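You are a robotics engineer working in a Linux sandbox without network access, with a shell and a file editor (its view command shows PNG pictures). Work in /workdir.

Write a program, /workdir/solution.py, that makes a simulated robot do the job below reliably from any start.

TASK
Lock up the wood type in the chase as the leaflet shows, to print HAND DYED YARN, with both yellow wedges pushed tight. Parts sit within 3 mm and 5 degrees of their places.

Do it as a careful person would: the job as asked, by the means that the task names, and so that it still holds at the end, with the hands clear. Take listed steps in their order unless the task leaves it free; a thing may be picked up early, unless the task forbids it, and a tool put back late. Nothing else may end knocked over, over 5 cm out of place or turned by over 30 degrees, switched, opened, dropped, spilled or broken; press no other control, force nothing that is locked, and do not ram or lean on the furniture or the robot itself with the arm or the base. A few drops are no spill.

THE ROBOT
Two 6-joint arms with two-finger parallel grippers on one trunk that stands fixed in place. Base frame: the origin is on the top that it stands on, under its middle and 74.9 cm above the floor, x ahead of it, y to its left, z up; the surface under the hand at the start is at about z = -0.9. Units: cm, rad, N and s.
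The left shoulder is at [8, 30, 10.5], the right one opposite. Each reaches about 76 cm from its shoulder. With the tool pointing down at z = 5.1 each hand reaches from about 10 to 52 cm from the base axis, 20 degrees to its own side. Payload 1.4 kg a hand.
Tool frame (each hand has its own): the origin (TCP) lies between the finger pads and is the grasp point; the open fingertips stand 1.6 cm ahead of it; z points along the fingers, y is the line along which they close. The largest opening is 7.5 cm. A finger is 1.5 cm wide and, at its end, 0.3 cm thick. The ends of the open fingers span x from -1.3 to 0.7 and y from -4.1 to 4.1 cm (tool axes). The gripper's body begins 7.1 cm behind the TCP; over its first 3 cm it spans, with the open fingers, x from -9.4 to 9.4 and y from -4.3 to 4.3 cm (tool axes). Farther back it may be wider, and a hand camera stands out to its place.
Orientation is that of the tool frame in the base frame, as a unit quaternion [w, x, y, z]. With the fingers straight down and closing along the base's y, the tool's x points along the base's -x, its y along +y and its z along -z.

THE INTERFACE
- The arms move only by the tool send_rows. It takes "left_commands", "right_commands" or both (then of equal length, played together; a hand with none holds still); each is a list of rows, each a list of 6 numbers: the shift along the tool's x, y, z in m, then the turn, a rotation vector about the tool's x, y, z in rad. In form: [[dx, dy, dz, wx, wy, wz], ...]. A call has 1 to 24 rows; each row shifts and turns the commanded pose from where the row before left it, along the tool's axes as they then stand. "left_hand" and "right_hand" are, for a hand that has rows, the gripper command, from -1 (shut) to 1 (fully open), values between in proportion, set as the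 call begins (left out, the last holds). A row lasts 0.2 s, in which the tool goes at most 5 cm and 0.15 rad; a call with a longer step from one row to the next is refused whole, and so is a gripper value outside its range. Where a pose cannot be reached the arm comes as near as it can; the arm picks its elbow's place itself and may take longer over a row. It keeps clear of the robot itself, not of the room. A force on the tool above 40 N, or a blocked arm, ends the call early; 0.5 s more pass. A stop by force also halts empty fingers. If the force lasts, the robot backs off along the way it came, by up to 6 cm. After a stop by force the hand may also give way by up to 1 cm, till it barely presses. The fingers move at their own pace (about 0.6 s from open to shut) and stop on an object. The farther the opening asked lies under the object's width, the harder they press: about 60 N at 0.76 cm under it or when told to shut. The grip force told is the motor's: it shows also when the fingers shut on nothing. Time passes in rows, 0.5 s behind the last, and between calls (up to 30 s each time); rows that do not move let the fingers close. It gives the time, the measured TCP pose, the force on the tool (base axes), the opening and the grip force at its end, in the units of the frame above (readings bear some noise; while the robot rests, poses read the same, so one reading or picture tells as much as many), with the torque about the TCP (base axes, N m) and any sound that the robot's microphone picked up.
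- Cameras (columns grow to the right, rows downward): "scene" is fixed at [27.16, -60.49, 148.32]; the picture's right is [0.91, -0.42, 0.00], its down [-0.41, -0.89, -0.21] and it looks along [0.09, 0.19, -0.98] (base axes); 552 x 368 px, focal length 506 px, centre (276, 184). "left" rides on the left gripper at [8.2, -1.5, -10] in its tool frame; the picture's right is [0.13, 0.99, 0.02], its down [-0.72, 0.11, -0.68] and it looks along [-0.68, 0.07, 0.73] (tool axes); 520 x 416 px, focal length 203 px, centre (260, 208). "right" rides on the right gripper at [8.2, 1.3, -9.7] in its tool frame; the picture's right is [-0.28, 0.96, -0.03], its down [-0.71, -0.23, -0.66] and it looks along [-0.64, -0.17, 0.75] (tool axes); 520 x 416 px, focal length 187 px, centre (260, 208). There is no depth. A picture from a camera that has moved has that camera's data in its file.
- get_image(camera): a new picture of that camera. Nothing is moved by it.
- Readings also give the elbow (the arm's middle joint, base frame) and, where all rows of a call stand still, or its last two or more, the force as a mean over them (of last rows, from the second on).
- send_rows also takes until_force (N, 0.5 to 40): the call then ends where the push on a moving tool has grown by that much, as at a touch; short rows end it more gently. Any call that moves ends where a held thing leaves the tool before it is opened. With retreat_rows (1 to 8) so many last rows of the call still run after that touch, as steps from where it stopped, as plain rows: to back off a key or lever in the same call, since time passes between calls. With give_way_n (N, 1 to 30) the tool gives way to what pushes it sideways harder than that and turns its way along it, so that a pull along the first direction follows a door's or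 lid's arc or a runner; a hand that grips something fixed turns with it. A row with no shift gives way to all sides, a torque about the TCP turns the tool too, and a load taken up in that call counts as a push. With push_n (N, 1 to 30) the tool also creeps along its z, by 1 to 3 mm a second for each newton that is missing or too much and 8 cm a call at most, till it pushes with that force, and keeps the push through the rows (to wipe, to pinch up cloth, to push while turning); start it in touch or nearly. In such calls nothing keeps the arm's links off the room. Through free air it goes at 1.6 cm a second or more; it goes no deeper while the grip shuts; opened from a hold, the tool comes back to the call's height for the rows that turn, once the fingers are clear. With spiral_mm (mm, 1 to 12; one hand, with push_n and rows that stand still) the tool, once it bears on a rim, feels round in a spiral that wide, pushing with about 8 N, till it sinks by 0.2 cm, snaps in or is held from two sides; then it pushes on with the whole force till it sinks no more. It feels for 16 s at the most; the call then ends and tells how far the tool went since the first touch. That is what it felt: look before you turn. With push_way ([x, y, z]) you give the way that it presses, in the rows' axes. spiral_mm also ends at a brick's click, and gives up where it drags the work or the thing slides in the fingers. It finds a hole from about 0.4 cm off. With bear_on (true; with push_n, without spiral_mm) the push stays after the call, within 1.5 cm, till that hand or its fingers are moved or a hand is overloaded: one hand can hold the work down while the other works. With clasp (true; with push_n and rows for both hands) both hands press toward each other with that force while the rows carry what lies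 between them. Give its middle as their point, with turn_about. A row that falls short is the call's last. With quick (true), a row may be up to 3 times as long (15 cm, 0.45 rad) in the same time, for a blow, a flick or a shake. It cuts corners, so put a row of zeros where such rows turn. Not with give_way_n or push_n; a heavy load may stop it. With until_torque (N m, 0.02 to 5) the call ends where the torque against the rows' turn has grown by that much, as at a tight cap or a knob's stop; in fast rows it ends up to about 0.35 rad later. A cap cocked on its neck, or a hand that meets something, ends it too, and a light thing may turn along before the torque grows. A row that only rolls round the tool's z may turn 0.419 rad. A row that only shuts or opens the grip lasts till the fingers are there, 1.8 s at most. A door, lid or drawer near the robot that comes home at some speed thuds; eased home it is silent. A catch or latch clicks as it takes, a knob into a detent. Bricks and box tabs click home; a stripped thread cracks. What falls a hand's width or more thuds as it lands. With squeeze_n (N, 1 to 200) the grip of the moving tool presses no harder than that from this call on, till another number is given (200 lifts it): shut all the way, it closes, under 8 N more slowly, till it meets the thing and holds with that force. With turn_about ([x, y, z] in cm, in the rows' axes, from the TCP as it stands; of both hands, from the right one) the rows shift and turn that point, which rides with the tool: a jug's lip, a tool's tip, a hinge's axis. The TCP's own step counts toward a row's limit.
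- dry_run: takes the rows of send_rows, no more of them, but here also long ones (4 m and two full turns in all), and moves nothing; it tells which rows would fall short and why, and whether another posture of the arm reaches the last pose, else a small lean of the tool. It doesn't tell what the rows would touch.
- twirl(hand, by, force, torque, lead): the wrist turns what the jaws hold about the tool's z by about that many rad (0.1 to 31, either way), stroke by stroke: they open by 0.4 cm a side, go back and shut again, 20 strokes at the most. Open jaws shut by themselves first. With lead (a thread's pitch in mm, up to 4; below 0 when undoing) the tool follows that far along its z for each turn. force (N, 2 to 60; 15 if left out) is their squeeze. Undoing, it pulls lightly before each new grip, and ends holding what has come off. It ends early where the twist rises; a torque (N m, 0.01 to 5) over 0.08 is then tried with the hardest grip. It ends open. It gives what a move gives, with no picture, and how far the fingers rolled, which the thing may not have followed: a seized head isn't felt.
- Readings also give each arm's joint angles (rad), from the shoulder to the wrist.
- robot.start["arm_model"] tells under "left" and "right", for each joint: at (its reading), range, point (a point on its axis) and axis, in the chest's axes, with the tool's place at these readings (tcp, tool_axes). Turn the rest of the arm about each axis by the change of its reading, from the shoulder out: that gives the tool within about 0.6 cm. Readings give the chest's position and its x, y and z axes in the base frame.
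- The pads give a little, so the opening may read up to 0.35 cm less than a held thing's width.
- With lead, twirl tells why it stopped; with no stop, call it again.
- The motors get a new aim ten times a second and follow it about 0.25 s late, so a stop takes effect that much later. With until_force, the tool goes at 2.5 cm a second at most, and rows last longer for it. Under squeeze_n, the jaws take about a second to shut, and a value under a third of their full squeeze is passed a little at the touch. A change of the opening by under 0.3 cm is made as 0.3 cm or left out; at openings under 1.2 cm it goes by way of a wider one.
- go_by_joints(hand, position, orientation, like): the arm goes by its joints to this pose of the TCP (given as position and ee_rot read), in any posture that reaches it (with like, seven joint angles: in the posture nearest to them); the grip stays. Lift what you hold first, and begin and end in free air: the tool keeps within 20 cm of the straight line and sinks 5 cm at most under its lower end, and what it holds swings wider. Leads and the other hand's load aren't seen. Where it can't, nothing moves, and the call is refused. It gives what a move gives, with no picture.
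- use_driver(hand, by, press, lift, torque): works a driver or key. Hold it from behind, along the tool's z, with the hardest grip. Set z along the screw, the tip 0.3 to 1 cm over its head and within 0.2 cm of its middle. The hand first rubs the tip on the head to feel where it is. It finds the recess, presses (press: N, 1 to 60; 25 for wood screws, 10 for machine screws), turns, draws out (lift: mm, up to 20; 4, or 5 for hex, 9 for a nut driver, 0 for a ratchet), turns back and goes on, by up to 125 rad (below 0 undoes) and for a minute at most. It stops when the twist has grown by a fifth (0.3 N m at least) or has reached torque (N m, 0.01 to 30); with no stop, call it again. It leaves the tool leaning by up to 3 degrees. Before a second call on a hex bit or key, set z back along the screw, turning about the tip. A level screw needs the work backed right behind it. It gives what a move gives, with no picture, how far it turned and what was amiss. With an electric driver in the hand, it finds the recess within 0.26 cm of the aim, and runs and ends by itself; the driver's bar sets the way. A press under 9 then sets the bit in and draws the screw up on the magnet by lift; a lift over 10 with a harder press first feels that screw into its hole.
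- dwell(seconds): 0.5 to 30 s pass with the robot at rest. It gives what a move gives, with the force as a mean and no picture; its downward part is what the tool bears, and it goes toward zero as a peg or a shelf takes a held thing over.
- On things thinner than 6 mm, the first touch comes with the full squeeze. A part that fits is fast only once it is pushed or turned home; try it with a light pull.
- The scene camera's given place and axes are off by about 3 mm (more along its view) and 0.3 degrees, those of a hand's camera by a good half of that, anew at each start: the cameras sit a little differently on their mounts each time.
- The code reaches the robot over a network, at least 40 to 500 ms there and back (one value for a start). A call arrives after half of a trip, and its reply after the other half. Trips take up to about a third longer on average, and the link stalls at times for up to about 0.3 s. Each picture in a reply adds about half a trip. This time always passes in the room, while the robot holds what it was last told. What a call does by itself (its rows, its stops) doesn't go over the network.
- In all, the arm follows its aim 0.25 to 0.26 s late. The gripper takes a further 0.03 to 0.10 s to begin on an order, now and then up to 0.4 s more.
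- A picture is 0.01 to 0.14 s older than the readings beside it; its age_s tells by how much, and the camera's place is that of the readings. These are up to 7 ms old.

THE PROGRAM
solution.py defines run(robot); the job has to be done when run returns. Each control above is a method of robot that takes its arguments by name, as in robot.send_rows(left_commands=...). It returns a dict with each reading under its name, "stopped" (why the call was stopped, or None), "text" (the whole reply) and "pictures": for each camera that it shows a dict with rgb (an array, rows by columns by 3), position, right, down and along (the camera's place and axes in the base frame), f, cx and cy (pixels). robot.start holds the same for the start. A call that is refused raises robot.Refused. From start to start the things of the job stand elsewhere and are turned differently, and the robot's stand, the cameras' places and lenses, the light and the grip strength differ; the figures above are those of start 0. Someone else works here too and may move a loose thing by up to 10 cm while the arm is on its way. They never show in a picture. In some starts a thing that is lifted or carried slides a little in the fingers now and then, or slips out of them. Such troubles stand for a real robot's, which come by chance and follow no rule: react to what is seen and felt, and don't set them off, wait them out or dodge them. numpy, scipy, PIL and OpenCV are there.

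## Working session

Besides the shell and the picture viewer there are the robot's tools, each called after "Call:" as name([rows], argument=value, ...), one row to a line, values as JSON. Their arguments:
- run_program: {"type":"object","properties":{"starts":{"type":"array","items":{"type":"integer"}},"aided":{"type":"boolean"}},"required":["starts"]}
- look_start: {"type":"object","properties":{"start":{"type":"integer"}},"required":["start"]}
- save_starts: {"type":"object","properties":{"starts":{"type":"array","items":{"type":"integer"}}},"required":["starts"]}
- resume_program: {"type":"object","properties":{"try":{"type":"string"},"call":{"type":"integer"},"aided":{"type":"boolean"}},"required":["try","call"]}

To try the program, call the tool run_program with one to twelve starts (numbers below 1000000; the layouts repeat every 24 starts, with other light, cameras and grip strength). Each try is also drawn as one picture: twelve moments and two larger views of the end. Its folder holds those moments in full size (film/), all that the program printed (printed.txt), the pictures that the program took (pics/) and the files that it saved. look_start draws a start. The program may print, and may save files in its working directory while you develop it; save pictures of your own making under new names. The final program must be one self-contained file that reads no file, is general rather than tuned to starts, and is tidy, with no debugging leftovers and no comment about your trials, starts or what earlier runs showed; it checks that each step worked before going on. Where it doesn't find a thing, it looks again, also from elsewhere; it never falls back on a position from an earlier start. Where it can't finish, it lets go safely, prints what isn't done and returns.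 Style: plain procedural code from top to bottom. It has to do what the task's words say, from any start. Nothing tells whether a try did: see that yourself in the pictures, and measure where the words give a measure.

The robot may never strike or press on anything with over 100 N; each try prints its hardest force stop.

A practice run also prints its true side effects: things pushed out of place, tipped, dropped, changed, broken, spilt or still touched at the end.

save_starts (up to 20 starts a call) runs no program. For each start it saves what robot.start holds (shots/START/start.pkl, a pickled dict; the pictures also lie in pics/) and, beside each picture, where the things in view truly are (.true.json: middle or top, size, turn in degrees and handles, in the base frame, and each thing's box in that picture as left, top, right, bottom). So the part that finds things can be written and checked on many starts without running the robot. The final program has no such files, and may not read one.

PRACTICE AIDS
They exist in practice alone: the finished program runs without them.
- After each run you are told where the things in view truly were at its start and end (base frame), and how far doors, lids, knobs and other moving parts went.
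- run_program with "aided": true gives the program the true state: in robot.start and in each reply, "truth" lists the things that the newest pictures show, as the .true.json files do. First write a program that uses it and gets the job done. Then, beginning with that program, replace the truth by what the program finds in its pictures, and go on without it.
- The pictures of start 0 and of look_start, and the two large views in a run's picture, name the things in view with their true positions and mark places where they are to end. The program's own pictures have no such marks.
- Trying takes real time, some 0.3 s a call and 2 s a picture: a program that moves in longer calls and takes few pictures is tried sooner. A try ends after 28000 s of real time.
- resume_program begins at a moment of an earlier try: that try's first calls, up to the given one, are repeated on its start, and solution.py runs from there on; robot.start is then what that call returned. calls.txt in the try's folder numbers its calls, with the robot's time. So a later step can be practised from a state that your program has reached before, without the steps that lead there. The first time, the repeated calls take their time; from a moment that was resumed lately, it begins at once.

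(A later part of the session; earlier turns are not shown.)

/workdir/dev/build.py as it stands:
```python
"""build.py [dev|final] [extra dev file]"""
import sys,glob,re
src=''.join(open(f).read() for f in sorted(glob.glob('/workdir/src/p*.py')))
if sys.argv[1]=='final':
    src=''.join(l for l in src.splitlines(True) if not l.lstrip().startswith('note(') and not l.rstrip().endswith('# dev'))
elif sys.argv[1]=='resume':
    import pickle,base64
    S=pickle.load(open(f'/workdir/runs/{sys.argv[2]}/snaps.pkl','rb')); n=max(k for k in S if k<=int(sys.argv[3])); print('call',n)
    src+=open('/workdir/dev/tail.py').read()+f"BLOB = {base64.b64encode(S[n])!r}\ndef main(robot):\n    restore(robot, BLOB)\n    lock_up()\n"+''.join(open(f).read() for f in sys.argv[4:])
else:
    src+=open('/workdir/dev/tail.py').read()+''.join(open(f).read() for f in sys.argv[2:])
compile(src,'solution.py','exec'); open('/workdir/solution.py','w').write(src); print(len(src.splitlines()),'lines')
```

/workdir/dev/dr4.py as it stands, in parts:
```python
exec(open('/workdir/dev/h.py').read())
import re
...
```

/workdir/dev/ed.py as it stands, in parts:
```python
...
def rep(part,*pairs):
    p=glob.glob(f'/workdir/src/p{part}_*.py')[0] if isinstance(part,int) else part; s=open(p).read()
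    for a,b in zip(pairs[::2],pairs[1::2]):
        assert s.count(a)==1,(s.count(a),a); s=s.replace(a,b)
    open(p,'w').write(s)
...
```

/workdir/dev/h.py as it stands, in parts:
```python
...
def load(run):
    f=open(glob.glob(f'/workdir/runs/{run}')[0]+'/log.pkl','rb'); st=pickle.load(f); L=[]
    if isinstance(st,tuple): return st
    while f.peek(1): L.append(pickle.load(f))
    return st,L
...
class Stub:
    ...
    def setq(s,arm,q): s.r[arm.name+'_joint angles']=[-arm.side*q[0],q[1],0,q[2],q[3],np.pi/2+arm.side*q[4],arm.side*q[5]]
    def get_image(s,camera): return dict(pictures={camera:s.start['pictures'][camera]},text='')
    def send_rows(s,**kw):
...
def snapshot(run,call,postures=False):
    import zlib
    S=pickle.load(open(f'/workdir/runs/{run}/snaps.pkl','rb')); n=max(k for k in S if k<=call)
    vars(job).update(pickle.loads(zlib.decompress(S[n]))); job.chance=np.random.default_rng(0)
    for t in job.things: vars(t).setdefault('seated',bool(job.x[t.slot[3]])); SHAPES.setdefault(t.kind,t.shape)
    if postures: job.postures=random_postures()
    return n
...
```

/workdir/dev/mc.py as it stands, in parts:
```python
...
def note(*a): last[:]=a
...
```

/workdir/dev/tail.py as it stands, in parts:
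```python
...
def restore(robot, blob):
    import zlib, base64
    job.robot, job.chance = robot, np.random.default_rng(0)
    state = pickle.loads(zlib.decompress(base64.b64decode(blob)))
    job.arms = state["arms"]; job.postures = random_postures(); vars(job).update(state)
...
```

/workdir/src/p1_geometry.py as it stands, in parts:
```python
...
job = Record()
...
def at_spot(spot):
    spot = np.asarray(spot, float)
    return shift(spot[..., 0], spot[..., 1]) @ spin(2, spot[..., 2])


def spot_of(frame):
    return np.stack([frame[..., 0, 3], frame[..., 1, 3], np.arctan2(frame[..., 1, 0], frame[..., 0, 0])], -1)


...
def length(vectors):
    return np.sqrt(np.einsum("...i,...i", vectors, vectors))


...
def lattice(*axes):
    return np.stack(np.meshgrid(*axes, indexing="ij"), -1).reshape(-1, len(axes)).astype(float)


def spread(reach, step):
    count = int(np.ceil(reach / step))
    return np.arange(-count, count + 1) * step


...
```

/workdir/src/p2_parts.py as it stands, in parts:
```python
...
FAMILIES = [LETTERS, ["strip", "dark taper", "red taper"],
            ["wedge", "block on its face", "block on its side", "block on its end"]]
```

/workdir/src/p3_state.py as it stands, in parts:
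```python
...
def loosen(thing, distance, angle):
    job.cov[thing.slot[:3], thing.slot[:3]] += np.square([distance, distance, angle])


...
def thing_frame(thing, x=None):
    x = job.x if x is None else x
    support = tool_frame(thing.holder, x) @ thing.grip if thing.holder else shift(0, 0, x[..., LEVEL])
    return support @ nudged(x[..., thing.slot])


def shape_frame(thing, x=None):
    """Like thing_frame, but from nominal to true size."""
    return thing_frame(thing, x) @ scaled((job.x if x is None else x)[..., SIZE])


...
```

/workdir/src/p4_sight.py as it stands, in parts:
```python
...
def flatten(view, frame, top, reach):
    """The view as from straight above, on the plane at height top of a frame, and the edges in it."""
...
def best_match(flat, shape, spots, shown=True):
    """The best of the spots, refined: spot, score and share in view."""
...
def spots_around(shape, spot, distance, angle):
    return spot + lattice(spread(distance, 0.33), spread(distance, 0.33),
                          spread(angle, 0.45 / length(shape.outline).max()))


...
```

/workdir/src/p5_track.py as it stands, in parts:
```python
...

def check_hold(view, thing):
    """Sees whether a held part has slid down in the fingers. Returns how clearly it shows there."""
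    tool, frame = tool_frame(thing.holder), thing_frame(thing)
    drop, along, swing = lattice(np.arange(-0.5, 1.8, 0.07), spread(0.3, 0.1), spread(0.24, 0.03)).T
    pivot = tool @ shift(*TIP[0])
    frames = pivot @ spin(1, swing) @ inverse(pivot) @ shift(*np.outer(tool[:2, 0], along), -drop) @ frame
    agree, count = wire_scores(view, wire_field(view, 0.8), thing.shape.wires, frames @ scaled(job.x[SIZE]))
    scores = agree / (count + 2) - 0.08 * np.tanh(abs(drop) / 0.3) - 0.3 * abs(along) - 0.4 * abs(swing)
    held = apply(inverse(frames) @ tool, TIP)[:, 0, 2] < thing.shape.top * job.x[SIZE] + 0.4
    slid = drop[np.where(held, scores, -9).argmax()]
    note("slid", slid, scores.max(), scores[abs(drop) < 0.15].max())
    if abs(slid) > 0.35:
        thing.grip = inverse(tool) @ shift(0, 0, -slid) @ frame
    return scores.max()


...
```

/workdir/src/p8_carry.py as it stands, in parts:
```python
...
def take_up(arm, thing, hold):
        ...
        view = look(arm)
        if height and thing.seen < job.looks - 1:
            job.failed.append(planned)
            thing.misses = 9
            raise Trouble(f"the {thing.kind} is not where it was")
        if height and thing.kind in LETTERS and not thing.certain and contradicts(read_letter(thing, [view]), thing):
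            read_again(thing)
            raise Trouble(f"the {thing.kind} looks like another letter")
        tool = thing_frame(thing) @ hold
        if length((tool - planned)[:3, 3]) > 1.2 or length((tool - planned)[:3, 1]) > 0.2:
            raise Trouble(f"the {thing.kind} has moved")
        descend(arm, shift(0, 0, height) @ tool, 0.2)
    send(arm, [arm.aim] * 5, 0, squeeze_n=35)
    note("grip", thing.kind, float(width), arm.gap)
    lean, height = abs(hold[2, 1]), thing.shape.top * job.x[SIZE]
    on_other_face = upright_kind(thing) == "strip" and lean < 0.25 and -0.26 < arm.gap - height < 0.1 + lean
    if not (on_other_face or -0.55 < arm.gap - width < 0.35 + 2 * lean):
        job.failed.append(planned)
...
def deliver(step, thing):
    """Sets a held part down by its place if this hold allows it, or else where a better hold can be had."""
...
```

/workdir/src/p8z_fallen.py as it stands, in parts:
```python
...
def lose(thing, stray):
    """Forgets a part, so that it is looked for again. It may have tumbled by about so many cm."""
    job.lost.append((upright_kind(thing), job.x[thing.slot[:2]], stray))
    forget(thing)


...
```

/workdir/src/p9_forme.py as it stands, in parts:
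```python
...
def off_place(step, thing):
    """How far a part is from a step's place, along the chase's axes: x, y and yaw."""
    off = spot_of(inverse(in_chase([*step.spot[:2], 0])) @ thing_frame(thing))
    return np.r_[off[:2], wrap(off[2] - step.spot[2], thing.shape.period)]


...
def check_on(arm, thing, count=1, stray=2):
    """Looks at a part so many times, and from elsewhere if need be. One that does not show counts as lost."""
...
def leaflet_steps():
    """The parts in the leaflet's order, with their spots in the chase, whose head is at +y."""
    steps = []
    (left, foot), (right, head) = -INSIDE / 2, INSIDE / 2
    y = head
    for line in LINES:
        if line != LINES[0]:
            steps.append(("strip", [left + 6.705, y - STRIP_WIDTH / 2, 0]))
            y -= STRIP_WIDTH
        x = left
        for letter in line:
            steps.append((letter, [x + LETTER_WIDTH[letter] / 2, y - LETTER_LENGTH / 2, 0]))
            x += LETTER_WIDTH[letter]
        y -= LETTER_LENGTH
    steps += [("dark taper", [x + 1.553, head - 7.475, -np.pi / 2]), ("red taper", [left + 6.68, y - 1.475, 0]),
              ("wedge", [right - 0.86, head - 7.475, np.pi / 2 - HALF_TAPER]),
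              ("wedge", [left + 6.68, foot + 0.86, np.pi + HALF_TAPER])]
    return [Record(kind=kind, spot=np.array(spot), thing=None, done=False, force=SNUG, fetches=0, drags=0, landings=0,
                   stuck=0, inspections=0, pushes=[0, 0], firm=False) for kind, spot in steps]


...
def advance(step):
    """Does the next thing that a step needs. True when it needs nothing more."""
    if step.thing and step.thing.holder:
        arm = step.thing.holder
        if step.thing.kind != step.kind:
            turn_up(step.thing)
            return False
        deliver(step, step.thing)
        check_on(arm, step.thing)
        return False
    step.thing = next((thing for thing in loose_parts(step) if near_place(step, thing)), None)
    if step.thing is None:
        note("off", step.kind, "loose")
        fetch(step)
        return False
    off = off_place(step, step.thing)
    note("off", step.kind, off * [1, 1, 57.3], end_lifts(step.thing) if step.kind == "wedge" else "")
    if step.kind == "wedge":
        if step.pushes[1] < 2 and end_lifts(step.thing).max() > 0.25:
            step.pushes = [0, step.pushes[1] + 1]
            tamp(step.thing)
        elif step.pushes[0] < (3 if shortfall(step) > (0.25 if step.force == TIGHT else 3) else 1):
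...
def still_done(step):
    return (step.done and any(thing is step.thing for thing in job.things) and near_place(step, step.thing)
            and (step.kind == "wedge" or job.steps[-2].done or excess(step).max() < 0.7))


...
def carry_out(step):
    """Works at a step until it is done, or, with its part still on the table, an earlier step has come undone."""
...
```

```bash
cd /workdir && cat > /tmp/e.py <<'E'
exec(open('dev/ed.py').read())
rep('src/p5_track.py','''def check_hold(view, thing):
''','''def follow_lengthwise(view, thing):
    """Follows a stick that has gone along its length, in which case its long edges still show where they were."""
    frame = shape_frame(thing)
    flat = flatten(view, frame, thing.shape.top, [22, 8])
    _, unmoved, _ = best_match(flat, thing.shape, spots_around(thing.shape, 0, 0.66, 0.05))
    spot, score, share = best_match(flat, thing.shape,
                                    lattice(spread(10.5, 0.3), spread(0.66, 0.33), spread(0.1, 0.05)))
    if score > max(unmoved + 0.15, 0.55) and share > 0.7:
        note("lengthwise", spot, score, unmoved)
        job.x[thing.slot[:3]] = spot_of(frame @ at_spot(spot))
        loosen(thing, 0.3, 0.03)


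def check_hold(view, thing):
''')
rep('src/p8_carry.py','''        tool = thing_frame(thing) @ hold
        if length((tool - planned)''','''        if height and thing.kind in FAMILIES[1] and not job.x[thing.slot[3]]:
            follow_lengthwise(view, thing)
        tool = thing_frame(thing) @ hold
        if length((tool - planned)''')
rep('src/p9_forme.py','''        deliver(step, step.thing)
        check_on(arm, step.thing)
''','''        deliver(step, step.thing)
        if step.thing.poor_holds and not step.thing.seated and not step.doubted:
            step.doubted = True  # a part that sat badly in the fingers may not lie as it is thought to
            lose(step.thing, 3)
        else:
            check_on(arm, step.thing)
''','''stuck=0, inspections=0, pushes=[0, 0], firm=False)''','''stuck=0, inspections=0, pushes=[0, 0], firm=False, doubted=False)''')
E
python /tmp/e.py; grep -n "def spot_of" -A4 src/p1*.py; grep -n "def loosen" -A8 src/p3*.py; python dev/build.py resume 055_start412 203
```

```text
64:def spot_of(frame):
65-    return np.stack([frame[..., 0, 3], frame[..., 1, 3], np.arctan2(frame[..., 1, 0], frame[..., 0, 0])], -1)
66-
67-
68-def inverse(frame):
116:def loosen(thing, distance, angle):
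117-    job.cov[thing.slot[:3], thing.slot[:3]] += np.square([distance, distance, angle])
118-
119-
120-def forget(thing):
121-    reset_doubt(thing, np.zeros(6))
122-    job.things = [other for other in job.things if other is not thing]
123-
124-
call 202
2808 lines
```

```bash
cd /workdir && cat > /tmp/x1.py <<'E'

def main(robot):
    restore(robot, BLOB)
    for s in job.steps: s.doubted = False
    for s in job.steps[4:6]: carry_out(s)
E
cat /tmp/x1.py > /tmp/x2.py; echo "def follow_lengthwise(view, thing): pass" >> /tmp/x2.py; python dev/build.py resume 055_start412 203 /tmp/x1.py
```

```text
call 202
2813 lines
```

Call:
resume_program(try="055_start412", call=202, aided=true)

```text
start 412: the program ran to its end; ended at 769 s after 62 calls; force stops 0; side effects: none; picture: runs/056_start412/film.png
truly, at the start (base frame, cm): iron chase middle [37.7, -16.8, 0.3], turned -56.0 degrees; letter d block middle [39.6, -40.7, 0.6], turned 141.0 degrees; letter n block middle [13.9, -21.4, 0.6], turned -109.0 degrees; letter a block middle [9.4, -14.4, 0.6], turned -11.0 degrees; letter h block middle [50.3, -46.5, 0.6], turned -64.0 degrees; furniture strip middle [36.5, -35.6, 0.3], turned -137.0 degrees; letter d block middle [74.6, -26.3, 0.6], turned -84.0 degrees; letter e block middle [33.5, 4.9, 0.6], turned 146.0 degrees; letter y block middle [19.3, -7.5, 0.6], turned 15.0 degrees; letter d block middle [12.1, -0.9, 0.6], turned 28.0 degrees; furniture strip middle [58.1, -57.7, 0.3], turned 136.0 degrees; letter n block middle [21.9, 16.0, 0.6], turned -3.0 degrees; letter r block middle [57.6, -41.8, 0.6], turned 2.0 degrees; letter a block middle [37.6, 13.4, 0.6], turned 139.0 degrees; letter y block middle [-5.5, -8.2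, 0.6], turned -131.0 degrees; dark taper stick middle [58.1, -32.8, 0.3], turned -39.0 degrees
truly, at the end (base frame, cm): iron chase middle [37.7, -16.8, 0.3], turned -56.0 degrees; letter d block middle [35.4, -10.2, 1.1], turned -56.0 degrees; letter a block middle [43.5, -12.7, 1.1], turned -56.0 degrees; letter h block middle [45.4, -15.6, 1.1], turned 124.0 degrees; furniture strip middle [40.3, -12.9, 0.8], turned 124.0 degrees; letter d block middle [74.6, -26.3, 0.6], turned -84.0 degrees; letter e block middle [33.5, 4.9, 0.6], turned 146.0 degrees; letter d block middle [39.8, -7.3, 1.1], turned -56.0 degrees; furniture strip middle [58.1, -57.7, 0.3], turned 136.0 degrees; letter n block middle [41.6, -10.0, 1.1], turned 124.0 degrees; letter r block middle [57.6, -41.8, 0.6], turned 2.0 degrees; letter a block middle [37.6, 13.4, 0.6], turned 139.0 degrees; letter y block middle [-5.5, -8.2, 0.6], turned -131.0 degrees; dark taper stick middle [58.1, -32.8, 0.3], turned -39.0 degrees; red taper stick middle [69.6, -39.6, 0.3], turned -155.0 degrees; wedge quoin middle [59.6, -24.5, 0.4], turned -119.0 degrees
calls 62 real 135 cpu 8 mem 200
```

```bash
cd /workdir && grep -v descend $(ls -d runs/056*)/notes.txt | cut -c1-120 | head -30; python dev/build.py resume 055_start412 203 /tmp/x2.py
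```

```text
0 off strip loose
0 fetch strip [ 36.63 -36.06   0.74] right 0.65 at [-0.    0.    2.15] z [ 0.  0. -1.] y [0. 1. 0.]
2 lengthwise [5.9 0.  0. ] 0.68 0.39
2 TROUBLE the strip has moved
2 off strip loose
2 fetch strip [ 40.91 -32.13   0.74] right 0.68 at [-0.    0.    2.15] z [ 0.  0. -1.] y [0. 1. 0.]
8 grip strip 1.24 1.15
9 deliver [0.66 1.44]
12 slid -0.01 0.54 0.54
14 slid -0.01 0.53 0.53
24 off strip [ 0.1  -1.44 -0.19] 
24 push plan right 0.13 1.44
31 pushed 1 1.44
33 off strip [-0.07 -0.02  0.01] 
33 off D loose
33 fetch D [ 39.67 -41.13   2.45] right 0.48 at [0.   0.11 2.19] z [-0.   -0.12 -0.99] y [-1.  0.  0.]
40 grip D 3.32 3.25
41 deliver [0.4]
44 slid -0.01 0.45 0.45
47 slid -0.01 0.49 0.49
55 off D [ 1.33 -0.03  0.1 ] 
55 push plan right 0.08 1.33
60 pushed 0 1.33
62 off D [-0.    0.04 -0.2 ] 
call 202
2814 lines
```

Call:
resume_program(try="055_start412", call=202, aided=true)

```text
start 412: the program ran to its end; ended at 845 s after 92 calls; force stops 0; side effects: none; picture: runs/057_start412/film.png
truly, at the start (base frame, cm): iron chase middle [37.7, -16.8, 0.3], turned -56.0 degrees; letter d block middle [39.6, -40.7, 0.6], turned 141.0 degrees; letter n block middle [13.9, -21.4, 0.6], turned -109.0 degrees; letter a block middle [9.4, -14.4, 0.6], turned -11.0 degrees; letter h block middle [50.3, -46.5, 0.6], turned -64.0 degrees; furniture strip middle [36.5, -35.6, 0.3], turned -137.0 degrees; letter d block middle [74.6, -26.3, 0.6], turned -84.0 degrees; letter e block middle [33.5, 4.9, 0.6], turned 146.0 degrees; letter y block middle [19.3, -7.5, 0.6], turned 15.0 degrees; letter d block middle [12.1, -0.9, 0.6], turned 28.0 degrees; furniture strip middle [58.1, -57.7, 0.3], turned 136.0 degrees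; letter n block middle [21.9, 16.0, 0.6], turned -3.0 degrees; letter r block middle [57.6, -41.8, 0.6], turned 2.0 degrees; letter a block middle [37.6, 13.4, 0.6], turned 139.0 degrees; letter y block middle [-5.5, -8.2, 0.6], turned -131.0 degrees; dark taper stick middle [58.1, -32.8, 0.3], turned -39.0 degrees
truly, at the end (base frame, cm): iron chase middle [37.7, -16.8, 0.3], turned -56.0 degrees; letter d block middle [35.9, -9.9, 1.1], turned -56.0 degrees; letter n block middle [13.9, -21.4, 0.6], turned -109.0 degrees; letter a block middle [43.5, -12.7, 1.1], turned -56.0 degrees; letter h block middle [45.4, -15.6, 1.1], turned 124.0 degrees; furniture strip middle [43.5, -0.6, 0.3], turned -57.0 degrees; letter d block middle [74.6, -26.3, 0.6], turned -84.0 degrees; letter e block middle [33.5, 4.9, 0.6], turned 146.0 degrees; letter d block middle [39.8, -7.3, 1.1], turned -56.0 degrees; furniture strip middle [58.1, -57.7, 0.3], turned 136.0 degrees; letter n block middle [41.6, -10.0, 1.1], turned 124.0 degrees; letter r block middle [57.6, -41.8, 0.6], turned 2.0 degrees; letter a block middle [37.4, 13.7, 0.6], turned 137.0 degrees; letter y block middle [-5.5, -8.2, 0.6], turned -131.0 degrees; dark taper stick middle [58.1, -32.8, 0.3], turned -39.0 degrees; red taper stick middle [69.6, -39.6, 0.3], turned -155.0 degrees
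calls 92 real 220 cpu 33 mem 201
```

```bash
cd /workdir && grep -v descend $(ls -d runs/057*)/notes.txt | cut -c1-120 | head -40
```

```text
0 off strip loose
0 fetch strip [ 36.63 -36.06   0.74] right 0.65 at [-0.    0.    2.15] z [ 0.  0. -1.] y [0. 1. 0.]
9 grip strip 1.24 1.15
10 deliver [0.67 1.46]
13 slid -0.01 0.04 0.04
15 slid -0.01 0.04 0.04
16 TROUBLE the strip sits badly in the fingers
17 deliver [0.72 1.47]
19 slid -0.01 0.03 0.03
21 slid -0.01 0.05 0.05
22 TROUBLE the strip sits badly in the fingers
23 deliver [inf inf]
23 relay [47.44 -5.91  2.14] 1.77
26 slid -0.01 0.07 0.07
29 slid -0.01 0.09 0.09
36 anchor [ 0.   -0.01 -0.   -0.   -0.    0.  ]
45 score strip 0.44
45 located strip [44.07 -0.99 -1.01  0.    0.    0.  ] False 0.44
45 off D loose
45 fetch D [ 39.69 -41.09   2.46] right 0.02 at [ 0.   -0.    2.15] z [-0.  0. -1.] y [-0. -1.  0.]
46 anchor [ 0.   -0.   -0.02  0.   -0.01 -0.  ]
52 grip D 4.12 4.03
53 deliver [0.]
56 slid -0.01 0.53 0.53
58 slid -0.01 0.52 0.52
66 off D [-0.01 -1.43  0.44] 
66 push plan right 0.17 1.43
72 pushed 1 1.43
74 off D [0.01 0.64 0.75] 
83 score D 0.76
83 ink [ 1.51  0.    0.   -0.37]
83 located D [ 36.4  -10.31  -1.     0.51   0.     0.  ] True 0.76
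83 off D [ 0.1   0.65 -0.3 ] 
92 score D 0.77
92 ink [ 1.47  0.    0.   -0.43]
92 located D [ 36.4  -10.31  -0.99   0.51   0.     0.  ] True 0.77
92 off D [ 0.1   0.64 -0.2 ] 
```

```bash
cd /workdir && python - <<'E'
exec(open('/workdir/dev/h.py').read())
for c in (10,23,45,66):
    print(snapshot('057_start412',c),[(s.kind,s.done,still_done(s),off_place(s,s.thing),s.pushes) for s in job.steps[:4]])
st,L=load('057_start412')
for i in range(22,46):
    l=L[i]; print(i,l['name'],[spot_of(F)[:2] for k,s,F,h in l['things'] if k in 'DNAH' and length(F[:2,3]-[42,-11])<6], [t['centre'][:2] for t in l['r'].get('truth',[]) if 'letter' in t['name'] and length(np.subtract(t['centre'][:2],[42,-11]))<6] if l['name']=='get_image' else '')
E
```

```text
10 [('D', True, np.True_, array([-0.01, -0.02,  0.01]), [1, 0]), ('N', True, np.True_, array([ 0.01, -0.02, -0.01]), [0, 1]), ('A', True, np.True_, array([0.03, 0.09, 0.  ]), [0, 1]), ('H', False, False, array([ 0.09,  0.  , -0.01]), [0, 1])]
23 [('D', True, np.True_, array([ 0.  , -0.02,  0.01]), [1, 0]), ('N', True, np.True_, array([-0.01, -0.03, -0.02]), [0, 1]), ('A', True, np.True_, array([0.02, 0.06, 0.  ]), [0, 1]), ('H', False, False, array([ 0.07, -0.02, -0.01]), [0, 1])]
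45 [('D', True, np.True_, array([0.  , 0.02, 0.01]), [1, 0]), ('N', True, np.True_, array([ 0.01,  0.  , -0.01]), [0, 1]), ('A', True, np.True_, array([0.01, 0.08, 0.  ]), [0, 1]), ('H', False, False, array([ 0.07,  0.01, -0.01]), [0, 1])]
66 [('D', True, np.True_, array([-0.  ,  0.  ,  0.01]), [1, 0]), ('N', True, np.True_, array([ 0.  ,  0.01, -0.01]), [0, 1]), ('A', True, np.True_, array([ 0.02,  0.13, -0.  ]), [0, 1]), ('H', False, False, array([ 0.06,  0.03, -0.01]), [0, 1])]
22 send_rows [array([40.29, -7.64]), array([ 43.97, -13.11]), array([ 42.06, -10.35])] 
23 send_rows [array([40.29, -7.64]), array([ 43.97, -13.11]), array([ 42.06, -10.35])] 
24 send_rows [array([40.29, -7.64]), array([ 43.97, -13.11]), array([ 42.06, -10.35])] 
25 get_image [array([40.29, -7.64]), array([ 43.97, -13.11]), array([ 42.06, -10.35])] [[43.5, -12.7], [45.4, -15.6], [39.8, -7.3], [41.6, -10.0]]
26 send_rows [array([40.28, -7.61]), array([ 43.95, -13.1 ]), array([ 42.04, -10.34])] 
27 send_rows [array([40.28, -7.61]), array([ 43.95, -13.1 ]), array([ 42.04, -10.34])] 
28 get_image [array([40.28, -7.61]), array([ 43.95, -13.1 ]), array([ 42.04, -10.34])] [[43.5, -12.7], [45.4, -15.6], [39.8, -7.3], [41.6, -10.0]]
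29 send_rows [array([40.28, -7.61]), array([ 43.95, -13.1 ]), array([ 42.04, -10.34])] 
30 send_rows [array([40.28, -7.61]), array([ 43.95, -13.1 ]), array([ 42.04, -10.34])] 
31 send_rows [array([40.28, -7.61]), array([ 43.95, -13.1 ]), array([ 42.04, -10.34])] 
32 send_rows [array([40.28, -7.61]), array([ 43.95, -13.1 ]), array([ 42.04, -10.34])] 
33 send_rows [array([40.28, -7.61]), array([ 43.95, -13.1 ]), array([ 42.04, -10.34])] 
34 send_rows [array([40.28, -7.61]), array([ 43.95, -13.1 ]), array([ 42.04, -10.34])] 
35 send_rows [array([40.28, -7.61]), array([ 43.95, -13.1 ]), array([ 42.04, -10.34])] 
36 go_by_joints [array([40.28, -7.61]), array([ 43.95, -13.1 ]), array([ 42.04, -10.34])] 
37 get_image [array([40.28, -7.61]), array([ 43.95, -13.1 ]), array([ 42.04, -10.34])] [[43.5, -12.7], [39.8, -7.3], [41.6, -10.0]]
38 send_rows [array([40.28, -7.61]), array([ 43.94, -13.1 ]), array([ 42.05, -10.34])] 
39 get_image [array([40.28, -7.61]), array([ 43.94, -13.1 ]), array([ 42.05, -10.34])] [[43.5, -12.7], [45.4, -15.6], [39.8, -7.3], [41.6, -10.0]]
40 send_rows [array([40.29, -7.62]), array([ 43.95, -13.11]), array([ 42.05, -10.34])] 
41 get_image [array([40.29, -7.62]), array([ 43.95, -13.11]), array([ 42.05, -10.34])] [[43.5, -12.7], [39.8, -7.3], [41.6, -10.0]]
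42 send_rows [array([40.28, -7.63]), array([ 43.95, -13.11]), array([ 42.05, -10.35])] 
43 send_rows [array([40.28, -7.63]), array([ 43.95, -13.11]), array([ 42.05, -10.35])] 
44 get_image [array([40.28, -7.63]), array([ 43.95, -13.11]), array([ 42.05, -10.35])] [[43.5, -12.7], [45.4, -15.6], [39.8, -7.3], [41.6, -10.0]]
45 send_rows [array([40.29, -7.63]), array([ 43.94, -13.11]), array([ 42.06, -10.36])] 
```

```bash
cd /workdir && python dev/build.py dev
```

```text
2804 lines
```

Call:
run_program(starts=[408,409,410,411,418,419,423,424,429,436], aided=true)

```text
start 408: the program ran to its end; ended at 2065 s after 832 calls; force stops 0; side effects: none; picture: runs/058_start408/film.png
truly, at the start (base frame, cm): iron chase middle [44.9, -22.7, 0.0], turned -31.0 degrees; letter n block middle [66.8, -18.4, 0.3], turned -104.0 degrees; letter a block middle [42.6, -3.5, 0.3], turned 3.0 degrees; letter h block middle [35.4, -7.1, 0.3], turned 16.0 degrees; furniture strip middle [57.6, -28.7, 0.0], turned 60.0 degrees; letter d block middle [31.1, -36.2, 0.3], turned -168.0 degrees; letter e block middle [63.8, -51.5, 0.3], turned 160.0 degrees; letter y block middle [34.2, 0.5, 0.3], turned -32.0 degrees; letter d block middle [13.4, 2.3, 0.3], turned 54.0 degrees; furniture strip middle [36.1, -44.9, 0.0], turned 42.0 degrees; letter n block middle [10.6, -15.4, 0.3], turned 86.0 degrees; letter r block middle [20.5, -38.3, 0.3], turned 10.0 degrees; letter y block middle [76.2, -25.7, 0.3], turned -38.0 degrees; dark taper stick middle [63.6, -33.3, 0.0], turned 54.0 degrees; red taper stick middle [77.7, -38.7, 0.0], turned 51.0 degrees; wedge quoin middle [23.8, -26.3, 0.2], turned 176.0 degrees
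truly, at the end (base frame, cm): iron chase middle [44.9, -22.7, 0.0], turned -31.0 degrees; letter d block middle [48.6, -22.9, 0.8], turned -31.0 degrees; letter n block middle [37.1, -22.3, 0.8], turned -31.0 degrees; letter a block middle [48.5, -16.5, 0.8], turned -31.0 degrees; letter h block middle [51.4, -18.2, 0.8], turned -31.0 degrees; furniture strip middle [42.9, -22.6, 0.6], turned -31.0 degrees; letter d block middle [42.8, -13.0, 0.8], turned -31.0 degrees; letter e block middle [42.7, -19.3, 0.8], turned -31.0 degrees; letter y block middle [45.5, -21.0, 0.8], turned -31.0 degrees; letter d block middle [40.0, -17.7, 0.8], turned -31.0 degrees; furniture strip middle [45.7, -17.9, 0.6], turned -31.0 degrees; letter n block middle [45.6, -14.7, 0.8], turned 149.0 degrees; letter r block middle [39.7, -23.9, 0.8], turned -31.0 degrees; letter a block middle [42.5, -25.5, 0.8], turned -31.0 degrees; letter y block middle [45.6, -27.4, 0.8], turned -31.0 degrees; dark taper stick middle [51.4, -24.5, 0.6], turned 59.0 degrees
calls 832 real 2152 cpu 229 mem 556

start 409: the program ran to its end; ended at 2080 s after 859 calls; force stops 0; side effects: none; picture: runs/058_start409/film.png
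truly, at the start (base frame, cm): iron chase middle [29.9, -21.9, 0.0], turned -42.0 degrees; letter d block middle [16.9, 13.2, 0.3], turned 135.0 degrees; letter n block middle [30.5, -0.5, 0.3], turned -29.0 degrees; letter a block middle [22.6, -5.7, 0.3], turned 137.0 degrees; letter h block middle [39.8, -8.4, 0.3], turned -145.0 degrees; furniture strip middle [30.3, -55.6, 0.0], turned -12.0 degrees; letter d block middle [66.5, -45.9, 0.3], turned -27.0 degrees; letter e block middle [25.3, -44.0, 0.3], turned 109.0 degrees; letter y block middle [21.1, -37.7, 0.3], turned -141.0 degrees; letter d block middle [50.0, -22.8, 0.3], turned 29.0 degrees; furniture strip middle [45.3, -38.9, 0.0], turned 49.0 degrees; letter n block middle [-9.5, -21.3, 0.3], turned -89.0 degrees; letter r block middle [47.0, -15.8, 0.3], turned -143.0 degrees; letter a block middle [-8.1, -5.3, 0.3], turned -32.0 degrees; letter y block middle [66.0, -30.9, 0.3], turned 150.0 degrees; dark taper stick middle [36.1, -39.0, 0.0], turned 49.0 degrees
truly, at the end (base frame, cm): iron chase middle [29.9, -21.9, 0.0], turned -42.0 degrees; letter d block middle [29.6, -11.1, 0.9], turned -42.0 degrees; letter n block middle [32.2, -13.5, 0.9], turned -42.0 degrees; letter a block middle [35.0, -16.0, 0.9], turned -42.0 degrees; letter h block middle [37.8, -18.4, 0.9], turned 138.0 degrees; furniture strip middle [30.3, -55.6, 0.0], turned -12.0 degrees; letter d block middle [33.8, -22.8, 0.9], turned 138.0 degrees; letter e block middle [28.2, -17.8, 0.9], turned -42.0 degrees; letter y block middle [30.9, -20.2, 0.9], turned -42.0 degrees; letter d block middle [25.6, -15.5, 0.9], turned -42.0 degrees; furniture strip middle [31.7, -16.9, 0.6], turned -42.0 degrees; letter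 n block middle [-9.5, -21.3, 0.3], turned -89.0 degrees; letter r block middle [47.0, -15.8, 0.3], turned -143.0 degrees; letter a block middle [-8.1, -5.3, 0.3], turned -32.0 degrees; letter y block middle [66.0, -30.9, 0.3], turned 150.0 degrees; dark taper stick middle [36.1, -39.0, 0.0], turned 49.0 degrees
Giving up: the D fallen on face 0 is not where it was
Not done: part 9 (D) is not in its place.
Not done: part 10 (strip) is not in its place.
Not done: part 11 (N) is not in its place.
Not done: part 12 (R) is not in its place.
Not done: part 13 (A) is not in its place.
Not done: part 14 (Y) is not in its place.
Not done: part 15 (dark taper) is not in its place.
Not done: part 16 (red taper) is not in its place.
Not done: part 17 (wedge) is not in its place.
Not done: part 18 (wedge) is not in its place.
calls 859 real 2230 cpu 378 mem 560

start 410: the program ran to its end; ended at 2033 s after 799 calls; force stops 0; side effects: none; picture: runs/058_start410/film.png
truly, at the start (base frame, cm): iron chase middle [31.4, 4.7, 0.1], turned -98.0 degrees; letter d block middle [32.8, 31.2, 0.4], turned -92.0 degrees; letter n block middle [48.1, 9.4, 0.4], turned -60.0 degrees; letter a block middle [53.2, 32.2, 0.4], turned 171.0 degrees; letter h block middle [44.6, -8.9, 0.4], turned 36.0 degrees; furniture strip middle [14.9, -9.6, 0.1], turned 2.0 degrees; letter d block middle [20.3, 25.8, 0.4], turned -100.0 degrees; letter e block middle [26.2, 25.3, 0.4], turned -3.0 degrees; letter y block middle [33.9, 23.8, 0.4], turned -91.0 degrees; letter d block middle [1.4, -17.9, 0.4], turned -61.0 degrees; furniture strip middle [22.8, -20.1, 0.1], turned 166.0 degrees; letter n block middle [47.4, 26.0, 0.4], turned -12.0 degrees; letter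 r block middle [46.3, 2.5, 0.4], turned 79.0 degrees; letter a block middle [28.8, 37.7, 0.4], turned -168.0 degrees; letter y block middle [10.0, 10.0, 0.4], turned -144.0 degrees; dark taper stick middle [31.1, -13.7, 0.1], turned 172.0 degrees
truly, at the end (base frame, cm): iron chase middle [31.4, 4.7, 0.1], turned -98.0 degrees; letter d block middle [34.0, 11.3, 0.9], turned -98.0 degrees; letter n block middle [28.6, 12.1, 0.9], turned -98.0 degrees; letter a block middle [38.6, 3.9, 0.9], turned -98.0 degrees; letter h block middle [38.1, 0.5, 0.9], turned 82.0 degrees; furniture strip middle [36.1, 6.0, 0.7], turned -98.0 degrees; letter d block middle [39.5, 10.6, 0.9], turned -98.0 degrees; letter e block middle [33.6, 8.2, 0.9], turned -98.0 degrees; letter y block middle [33.2, 4.8, 0.9], turned -98.0 degrees; letter d block middle [32.7, 1.2, 0.9], turned -98.0 degrees; furniture strip middle [30.6, 6.7, 0.7], turned -98.0 degrees; letter n block middle [39.0, 7.3, 0.9], turned -98.0 degrees; letter r block middle [28.2, 9.1, 0.9], turned -98.0 degrees; letter a block middle [27.8, 5.8, 0.9], turned -98.0 degrees; letter y block middle [27.3, 2.2, 0.9], turned -98.0 degrees; dark taper stick middle [32.3, -2.0, 0.7], turned -8.0 degrees
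calls 799 real 2206 cpu 339 mem 564

start 411: the program ran to its end; ended at 2025 s after 775 calls; force stops 0; side effects: none; picture: runs/058_start411/film.png
truly, at the start (base frame, cm): iron chase middle [34.3, -0.2, 0.4], turned -93.0 degrees; letter d block middle [48.2, 32.9, 0.7], turned 130.0 degrees; letter n block middle [53.4, 27.2, 0.7], turned -103.0 degrees; letter a block middle [35.5, -30.0, 0.7], turned 102.0 degrees; letter h block middle [42.3, -16.8, 0.7], turned 76.0 degrees; furniture strip middle [23.0, -37.0, 0.5], turned -152.0 degrees; letter d block middle [16.1, -5.5, 0.7], turned 109.0 degrees; letter e block middle [25.6, 18.6, 0.7], turned -103.0 degrees; letter y block middle [49.8, 17.7, 0.7], turned -51.0 degrees; letter d block middle [36.9, 16.9, 0.7], turned 141.0 degrees; furniture strip middle [25.1, -22.7, 0.5], turned 168.0 degrees; letter n block middle [40.9, -22.7, 0.7], turned -105.0 degrees; letter r block middle [33.5, -20.2, 0.7], turned -106.0 degrees; letter a block middle [30.7, 28.9, 0.7], turned -172.0 degrees; letter y block middle [18.2, 13.0, 0.7], turned 38.0 degrees; dark taper stick middle [41.6, -40.9, 0.5], turned 8.0 degrees
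truly, at the end (base frame, cm): iron chase middle [34.3, -0.2, 0.4], turned -93.0 degrees; letter d block middle [35.9, -3.6, 1.3], turned -93.0 degrees; letter n block middle [30.8, 7.0, 1.3], turned -93.0 degrees; letter a block middle [41.6, -0.4, 1.3], turned -93.0 degrees; letter h block middle [41.4, -3.9, 1.3], turned 87.0 degrees; furniture strip middle [33.4, 1.7, 1.0], turned -93.0 degrees; letter d block middle [36.4, 6.7, 1.3], turned -93.0 degrees; letter e block middle [36.2, 3.5, 1.3], turned -93.0 degrees; letter y block middle [30.4, -3.1, 1.3], turned -93.0 degrees; letter d block middle [41.9, 6.4, 1.3], turned -93.0 degrees; furniture strip middle [38.9, 1.4, 1.0], turned -93.0 degrees; letter n block middle [41.8, 3.1, 1.3], turned -93.0 degrees; letter r block middle [30.7, 3.9, 1.3], turned -93.0 degrees; letter a block middle [30.5, 0.6, 1.3], turned -93.0 degrees; letter y block middle [36.1, 0.0, 1.3], turned -93.0 degrees; dark taper stick middle [35.8, -6.9, 1.0], turned -3.0 degrees
calls 775 real 2113 cpu 257 mem 532

start 418: the program ran to its end; ended at 1938 s after 767 calls; force stops 0; side effects: none; picture: runs/058_start418/film.png
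truly, at the start (base frame, cm): iron chase middle [41.8, -20.6, 0.5], turned -45.0 degrees; letter d block middle [3.3, -10.7, 0.8], turned 45.0 degrees; letter n block middle [13.8, -23.6, 0.8], turned 86.0 degrees; letter a block middle [33.7, 5.5, 0.8], turned -34.0 degrees; letter h block middle [17.2, 3.4, 0.8], turned 13.0 degrees; furniture strip middle [24.9, -31.8, 0.6], turned -179.0 degrees; letter d block middle [21.8, 13.8, 0.8], turned -18.0 degrees; letter e block middle [34.8, 17.5, 0.8], turned 56.0 degrees; letter y block middle [19.2, -13.5, 0.8], turned 89.0 degrees; letter d block middle [39.4, -0.5, 0.8], turned -113.0 degrees; furniture strip middle [52.9, -37.2, 0.6], turned 46.0 degrees; letter n block middle [73.2, -32.5, 0.8], turned 160.0 degrees; letter r block middle [48.5, -35.4, 0.8], turned -153.0 degrees; letter a block middle [26.0, -7.6, 0.8], turned 80.0 degrees; letter y block middle [60.6, -23.8, 0.8], turned -50.0 degrees; dark taper stick middle [56.7, -40.1, 0.6], turned 48.0 degrees
truly, at the end (base frame, cm): iron chase middle [41.8, -20.6, 0.5], turned -45.0 degrees; letter d block middle [45.7, -21.8, 1.4], turned -45.0 degrees; letter n block middle [44.6, -12.3, 1.4], turned 135.0 degrees; letter a block middle [38.5, -23.0, 1.4], turned -45.0 degrees; letter h block middle [49.9, -17.6, 1.4], turned -45.0 degrees; furniture strip middle [43.8, -15.8, 1.1], turned 135.0 degrees; letter d block middle [37.9, -14.0, 1.4], turned -45.0 degrees; letter e block middle [40.3, -16.5, 1.4], turned -45.0 degrees; letter y block middle [42.9, -19.0, 1.4], turned -45.0 degrees; letter d block middle [42.0, -9.8, 1.4], turned -45.0 degrees; furniture strip middle [39.7, -20.0, 1.1], turned -45.0 degrees; letter n block middle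 [33.6, -18.2, 1.4], turned 135.0 degrees; letter r block middle [36.0, -20.5, 1.4], turned -45.0 degrees; letter a block middle [47.2, -14.9, 1.4], turned -45.0 degrees; letter y block middle [41.4, -25.8, 1.4], turned -45.0 degrees; dark taper stick middle [48.2, -24.2, 1.1], turned 45.0 degrees
calls 767 real 2132 cpu 265 mem 564

start 419: the program ran to its end; ended at 1969 s after 788 calls; force stops 0; side effects: none; picture: runs/058_start419/film.png
truly, at the start (base frame, cm): iron chase middle [37.0, -17.1, 0.3], turned -81.0 degrees; letter d block middle [44.8, 6.5, 0.6], turned -39.0 degrees; letter n block middle [7.0, 10.6, 0.6], turned 98.0 degrees; letter a block middle [13.6, -18.3, 0.6], turned 144.0 degrees; letter h block middle [53.2, 17.0, 0.6], turned 75.0 degrees; furniture strip middle [34.4, -33.9, 0.3], turned 5.0 degrees; letter d block middle [19.5, 10.3, 0.6], turned -21.0 degrees; letter e block middle [19.3, 2.4, 0.6], turned -62.0 degrees; letter y block middle [17.7, 19.3, 0.6], turned 151.0 degrees; letter d block middle [28.9, 1.8, 0.6], turned -96.0 degrees; furniture strip middle [32.4, -38.3, 0.3], turned 16.0 degrees; letter n block middle [37.9, -1.3, 0.6], turned -177.0 degrees; letter r block middle [29.4, -44.3, 0.6], turned -41.0 degrees; letter a block middle [21.5, -42.4, 0.6], turned -92.0 degrees; letter y block middle [58.8, -47.3, 0.6], turned -153.0 degrees; dark taper stick middle [54.3, -58.8, 0.3], turned 168.0 degrees
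truly, at the end (base frame, cm): iron chase middle [37.0, -17.1, 0.3], turned -81.0 degrees; letter d block middle [39.3, -20.1, 1.2], turned -81.0 degrees; letter a block middle [33.2, -17.1, 1.2], turned -81.0 degrees; letter h block middle [44.8, -19.2, 1.2], turned 99.0 degrees; furniture strip middle [35.8, -15.4, 0.9], turned 99.0 degrees; letter d block middle [43.2, -9.0, 1.2], turned -81.0 degrees; letter e block middle [38.2, -13.1, 1.2], turned -81.0 degrees; letter y block middle [38.7, -16.5, 1.2], turned -81.0 degrees; letter d block middle [37.7, -9.9, 1.2], turned -81.0 degrees; furniture strip middle [41.2, -14.5, 0.9], turned -81.0 degrees; letter n block middle [43.7, -12.3, 1.2], turned 99.0 degrees; letter r block middle [32.7, -13.8, 1.2], turned -81.0 degrees; letter a block middle [44.3, -15.7, 1.2], turned -81.0 degrees; letter y block middle [33.8, -20.8, 1.2], turned -81.0 degrees; dark taper stick middle [39.9, -23.3, 0.9], turned 9.0 degrees; red taper stick middle [29.4, -16.4, 0.9], turned -81.0 degrees
calls 788 real 2070 cpu 230 mem 557

start 423: the program ran to its end; ended at 1994 s after 814 calls; force stops 0; side effects: none; picture: runs/058_start423/film.png
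truly, at the start (base frame, cm): iron chase middle [32.9, -21.9, 0.6], turned -85.0 degrees; letter d block middle [44.8, 12.0, 0.9], turned -11.0 degrees; letter n block middle [43.2, 2.3, 0.9], turned 26.0 degrees; letter a block middle [20.8, 5.0, 0.9], turned 167.0 degrees; letter h block middle [30.4, -41.4, 0.9], turned 91.0 degrees; furniture strip middle [18.9, -58.9, 0.7], turned -172.0 degrees; letter d block middle [11.7, 4.3, 0.9], turned 170.0 degrees; letter e block middle [45.3, -42.3, 0.9], turned -127.0 degrees; letter y block middle [15.7, -19.8, 0.9], turned -162.0 degrees; letter d block middle [29.5, -2.2, 0.9], turned -114.0 degrees; furniture strip middle [37.6, -56.1, 0.7], turned 167.0 degrees; letter n block middle [47.5, -19.2, 0.9], turned -38.0 degrees; letter r block middle [20.1, -7.2, 0.9], turned -13.0 degrees; letter a block middle [14.4, -31.1, 0.9], turned -177.0 degrees; letter y block middle [42.1, -7.2, 0.9], turned 162.0 degrees; dark taper stick middle [29.3, -49.1, 0.7], turned 20.0 degrees
truly, at the end (base frame, cm): iron chase middle [32.7, -21.1, 0.6], turned -88.0 degrees; letter d block middle [34.2, -14.6, 1.4], turned -88.0 degrees; letter n block middle [39.5, -17.6, 1.4], turned 92.0 degrees; letter a block middle [39.6, -20.8, 1.4], turned -88.0 degrees; letter h block middle [39.7, -24.1, 1.4], turned 92.0 degrees; furniture strip middle [36.9, -19.3, 1.2], turned -88.0 degrees; letter d block middle [34.5, -24.2, 1.4], turned -88.0 degrees; letter e block middle [34.3, -17.6, 1.4], turned -88.0 degrees; letter y block middle [29.3, -24.1, 1.4], turned -88.0 degrees; letter d block middle [39.4, -14.4, 1.4], turned -88.0 degrees; furniture strip middle [31.8, -19.4, 1.2], turned 92.0 degrees; letter n block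 middle [29.1, -14.7, 1.4], turned -88.0 degrees; letter r block middle [29.1, -17.6, 1.4], turned -88.0 degrees; letter a block middle [29.2, -20.7, 1.4], turned -88.0 degrees; letter y block middle [34.4, -20.8, 1.4], turned -88.0 degrees; dark taper stick middle [34.6, -27.3, 1.2], turned 2.0 degrees
calls 814 real 2103 cpu 263 mem 537

start 424: the program ran to its end; ended at 1766 s after 718 calls; force stops 0; side effects: none; picture: runs/058_start424/film.png
truly, at the start (base frame, cm): iron chase middle [31.0, -0.9, 0.3], turned -104.0 degrees; letter d block middle [24.1, -17.6, 0.6], turned 124.0 degrees; letter n block middle [48.9, 16.3, 0.6], turned 151.0 degrees; letter a block middle [52.6, 21.2, 0.6], turned 46.0 degrees; letter h block middle [48.6, 5.1, 0.6], turned 131.0 degrees; furniture strip middle [21.1, -34.9, 0.4], turned -169.0 degrees; letter d block middle [18.6, 19.0, 0.6], turned 72.0 degrees; letter e block middle [37.9, -27.6, 0.6], turned 149.0 degrees; letter y block middle [40.5, -19.4, 0.6], turned 91.0 degrees; letter d block middle [16.7, 28.6, 0.6], turned -89.0 degrees; furniture strip middle [51.4, -39.3, 0.4], turned 34.0 degrees; letter n block middle [32.2, -19.5, 0.6], turned 94.0 degrees; letter r block middle [33.0, 16.3, 0.6], turned 95.0 degrees; letter a block middle [25.8, 20.9, 0.6], turned -116.0 degrees; letter y block middle [33.3, 36.2, 0.6], turned -175.0 degrees; dark taper stick middle [14.9, 6.7, 0.4], turned 70.0 degrees
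truly, at the end (base frame, cm): iron chase middle [31.0, -0.9, 0.3], turned -104.0 degrees; letter d block middle [40.0, 4.3, 1.2], turned -104.0 degrees; letter n block middle [29.0, 7.0, 1.2], turned -104.0 degrees; letter a block middle [27.4, 0.6, 1.2], turned -104.0 degrees; letter h block middle [37.5, -6.0, 1.2], turned 76.0 degrees; furniture strip middle [30.5, 1.2, 0.9], turned -104.0 degrees; letter d block middle [34.5, 5.6, 1.2], turned -104.0 degrees; letter e block middle [33.7, 2.4, 1.2], turned -104.0 degrees; letter y block middle [32.9, -1.0, 1.2], turned -104.0 degrees; letter d block middle [32.0, -4.6, 1.2], turned -104.0 degrees; furniture strip middle [36.0, -0.2, 0.9], turned 76.0 degrees; letter n block middle [39.2, 0.9, 1.2], turned 76.0 degrees; letter r block middle [28.2, 3.9, 1.2], turned -104.0 degrees; letter a block middle [38.4, -2.5, 1.2], turned -104.0 degrees; letter y block middle [26.5, -3.1, 1.2], turned -104.0 degrees; dark taper stick middle [31.2, -7.9, 0.9], turned -14.0 degrees
calls 718 real 2001 cpu 248 mem 544

start 429: the program ran to its end; ended at 1878 s after 740 calls; force stops 0; side effects: none; picture: runs/058_start429/film.png
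truly, at the start (base frame, cm): iron chase middle [22.7, -16.5, 0.0], turned 14.0 degrees; letter d block middle [46.7, -4.2, 0.3], turned 90.0 degrees; letter n block middle [16.7, 23.1, 0.3], turned 33.0 degrees; letter a block middle [11.0, -0.2, 0.3], turned -144.0 degrees; letter h block middle [18.9, 7.2, 0.3], turned 102.0 degrees; furniture strip middle [44.9, -18.2, 0.0], turned 46.0 degrees; letter d block middle [44.9, 5.6, 0.3], turned 118.0 degrees; letter e block middle [23.8, 1.3, 0.3], turned 169.0 degrees; letter d block middle [46.4, -30.1, 0.3], turned -87.0 degrees; furniture strip middle [32.4, -52.1, 0.0], turned -107.0 degrees; letter n block middle [27.5, 21.9, 0.3], turned 177.0 degrees; letter r block middle [12.8, 10.3, 0.3], turned 168.0 degrees; letter a block middle [55.7, -30.3, 0.3], turned 37.0 degrees; letter y block middle [34.2, -31.7, 0.3], turned 134.0 degrees; dark taper stick middle [43.7, -45.2, 0.0], turned 109.0 degrees; red taper stick middle [20.8, -41.7, 0.0], turned 83.0 degrees
truly, at the end (base frame, cm): iron chase middle [22.7, -16.4, 0.0], turned 14.0 degrees; letter d block middle [25.6, -13.8, 0.9], turned 14.0 degrees; letter n block middle [16.4, -22.0, 0.9], turned 14.0 degrees; letter a block middle [20.7, -9.0, 0.9], turned 14.0 degrees; letter h block middle [24.3, -8.1, 0.9], turned 14.0 degrees; furniture strip middle [19.7, -12.2, 0.6], turned 14.0 degrees; letter d block middle [13.7, -10.7, 0.9], turned 14.0 degrees; letter e block middle [18.4, -15.5, 0.9], turned 14.0 degrees; letter y block middle [26.8, -19.5, 0.9], turned 14.0 degrees; letter d block middle [15.1, -16.3, 0.9], turned 14.0 degrees; furniture strip middle [21.1, -17.9, 0.6], turned 14.0 degrees; letter n block middle [17.2,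 -9.8, 0.9], turned -166.0 degrees; letter r block middle [19.6, -21.2, 0.9], turned 14.0 degrees; letter a block middle [23.0, -20.4, 0.9], turned 14.0 degrees; letter y block middle [21.9, -14.7, 0.9], turned 14.0 degrees; dark taper stick middle [29.0, -12.9, 0.6], turned 104.0 degrees
Not done: part 10 (strip) is not in its place.
calls 740 real 2012 cpu 227 mem 560

start 436: the program ran to its end; ended at 1932 s after 817 calls; force stops 0; side effects: none; picture: runs/058_start436/film.png
truly, at the start (base frame, cm): iron chase middle [37.7, -16.8, 0.3], turned -56.0 degrees; letter d block middle [39.6, -40.7, 0.6], turned 141.0 degrees; letter n block middle [13.9, -21.4, 0.6], turned -109.0 degrees; letter a block middle [9.4, -14.4, 0.6], turned -11.0 degrees; letter h block middle [50.3, -46.5, 0.6], turned -64.0 degrees; furniture strip middle [36.5, -35.6, 0.3], turned -137.0 degrees; letter d block middle [74.6, -26.3, 0.6], turned -84.0 degrees; letter e block middle [33.5, 4.9, 0.6], turned 146.0 degrees; letter y block middle [19.3, -7.5, 0.6], turned 15.0 degrees; letter d block middle [12.1, -0.9, 0.6], turned 28.0 degrees; furniture strip middle [58.1, -57.7, 0.3], turned 136.0 degrees; letter n block middle [21.9, 16.0, 0.6], turned -3.0 degrees; letter r block middle [57.6, -41.8, 0.6], turned 2.0 degrees; letter a block middle [37.6, 13.4, 0.6], turned 139.0 degrees; letter y block middle [-5.5, -8.2, 0.6], turned -131.0 degrees; dark taper stick middle [58.1, -32.8, 0.3], turned -39.0 degrees
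truly, at the end (base frame, cm): iron chase middle [37.7, -16.8, 0.3], turned -56.0 degrees; letter d block middle [35.4, -10.2, 1.1], turned -56.0 degrees; letter n block middle [30.9, -13.1, 1.1], turned -56.0 degrees; letter a block middle [43.5, -12.7, 1.1], turned -56.0 degrees; letter h block middle [45.4, -15.5, 1.1], turned -56.0 degrees; furniture strip middle [40.3, -12.9, 0.8], turned 124.0 degrees; letter d block middle [40.9, -18.5, 1.1], turned -56.0 degrees; letter e block middle [37.1, -12.8, 1.1], turned -56.0 degrees; letter y block middle [38.9, -15.6, 1.1], turned -56.0 degrees; letter d block middle [39.8, -7.3, 1.1], turned -56.0 degrees; furniture strip middle [35.9, -15.8, 0.8], turned 124.0 degrees; letter n block middle [41.6, -10.0, 1.1], turned 124.0 degrees; letter r block middle [32.6, -15.7, 1.1], turned -56.0 degrees; letter a block middle [34.3, -18.3, 1.1], turned -56.0 degrees; letter y block middle [36.3, -21.3, 1.1], turned -56.0 degrees; dark taper stick middle [42.7, -21.1, 0.8], turned 34.0 degrees
calls 817 real 2140 cpu 276 mem 577
```

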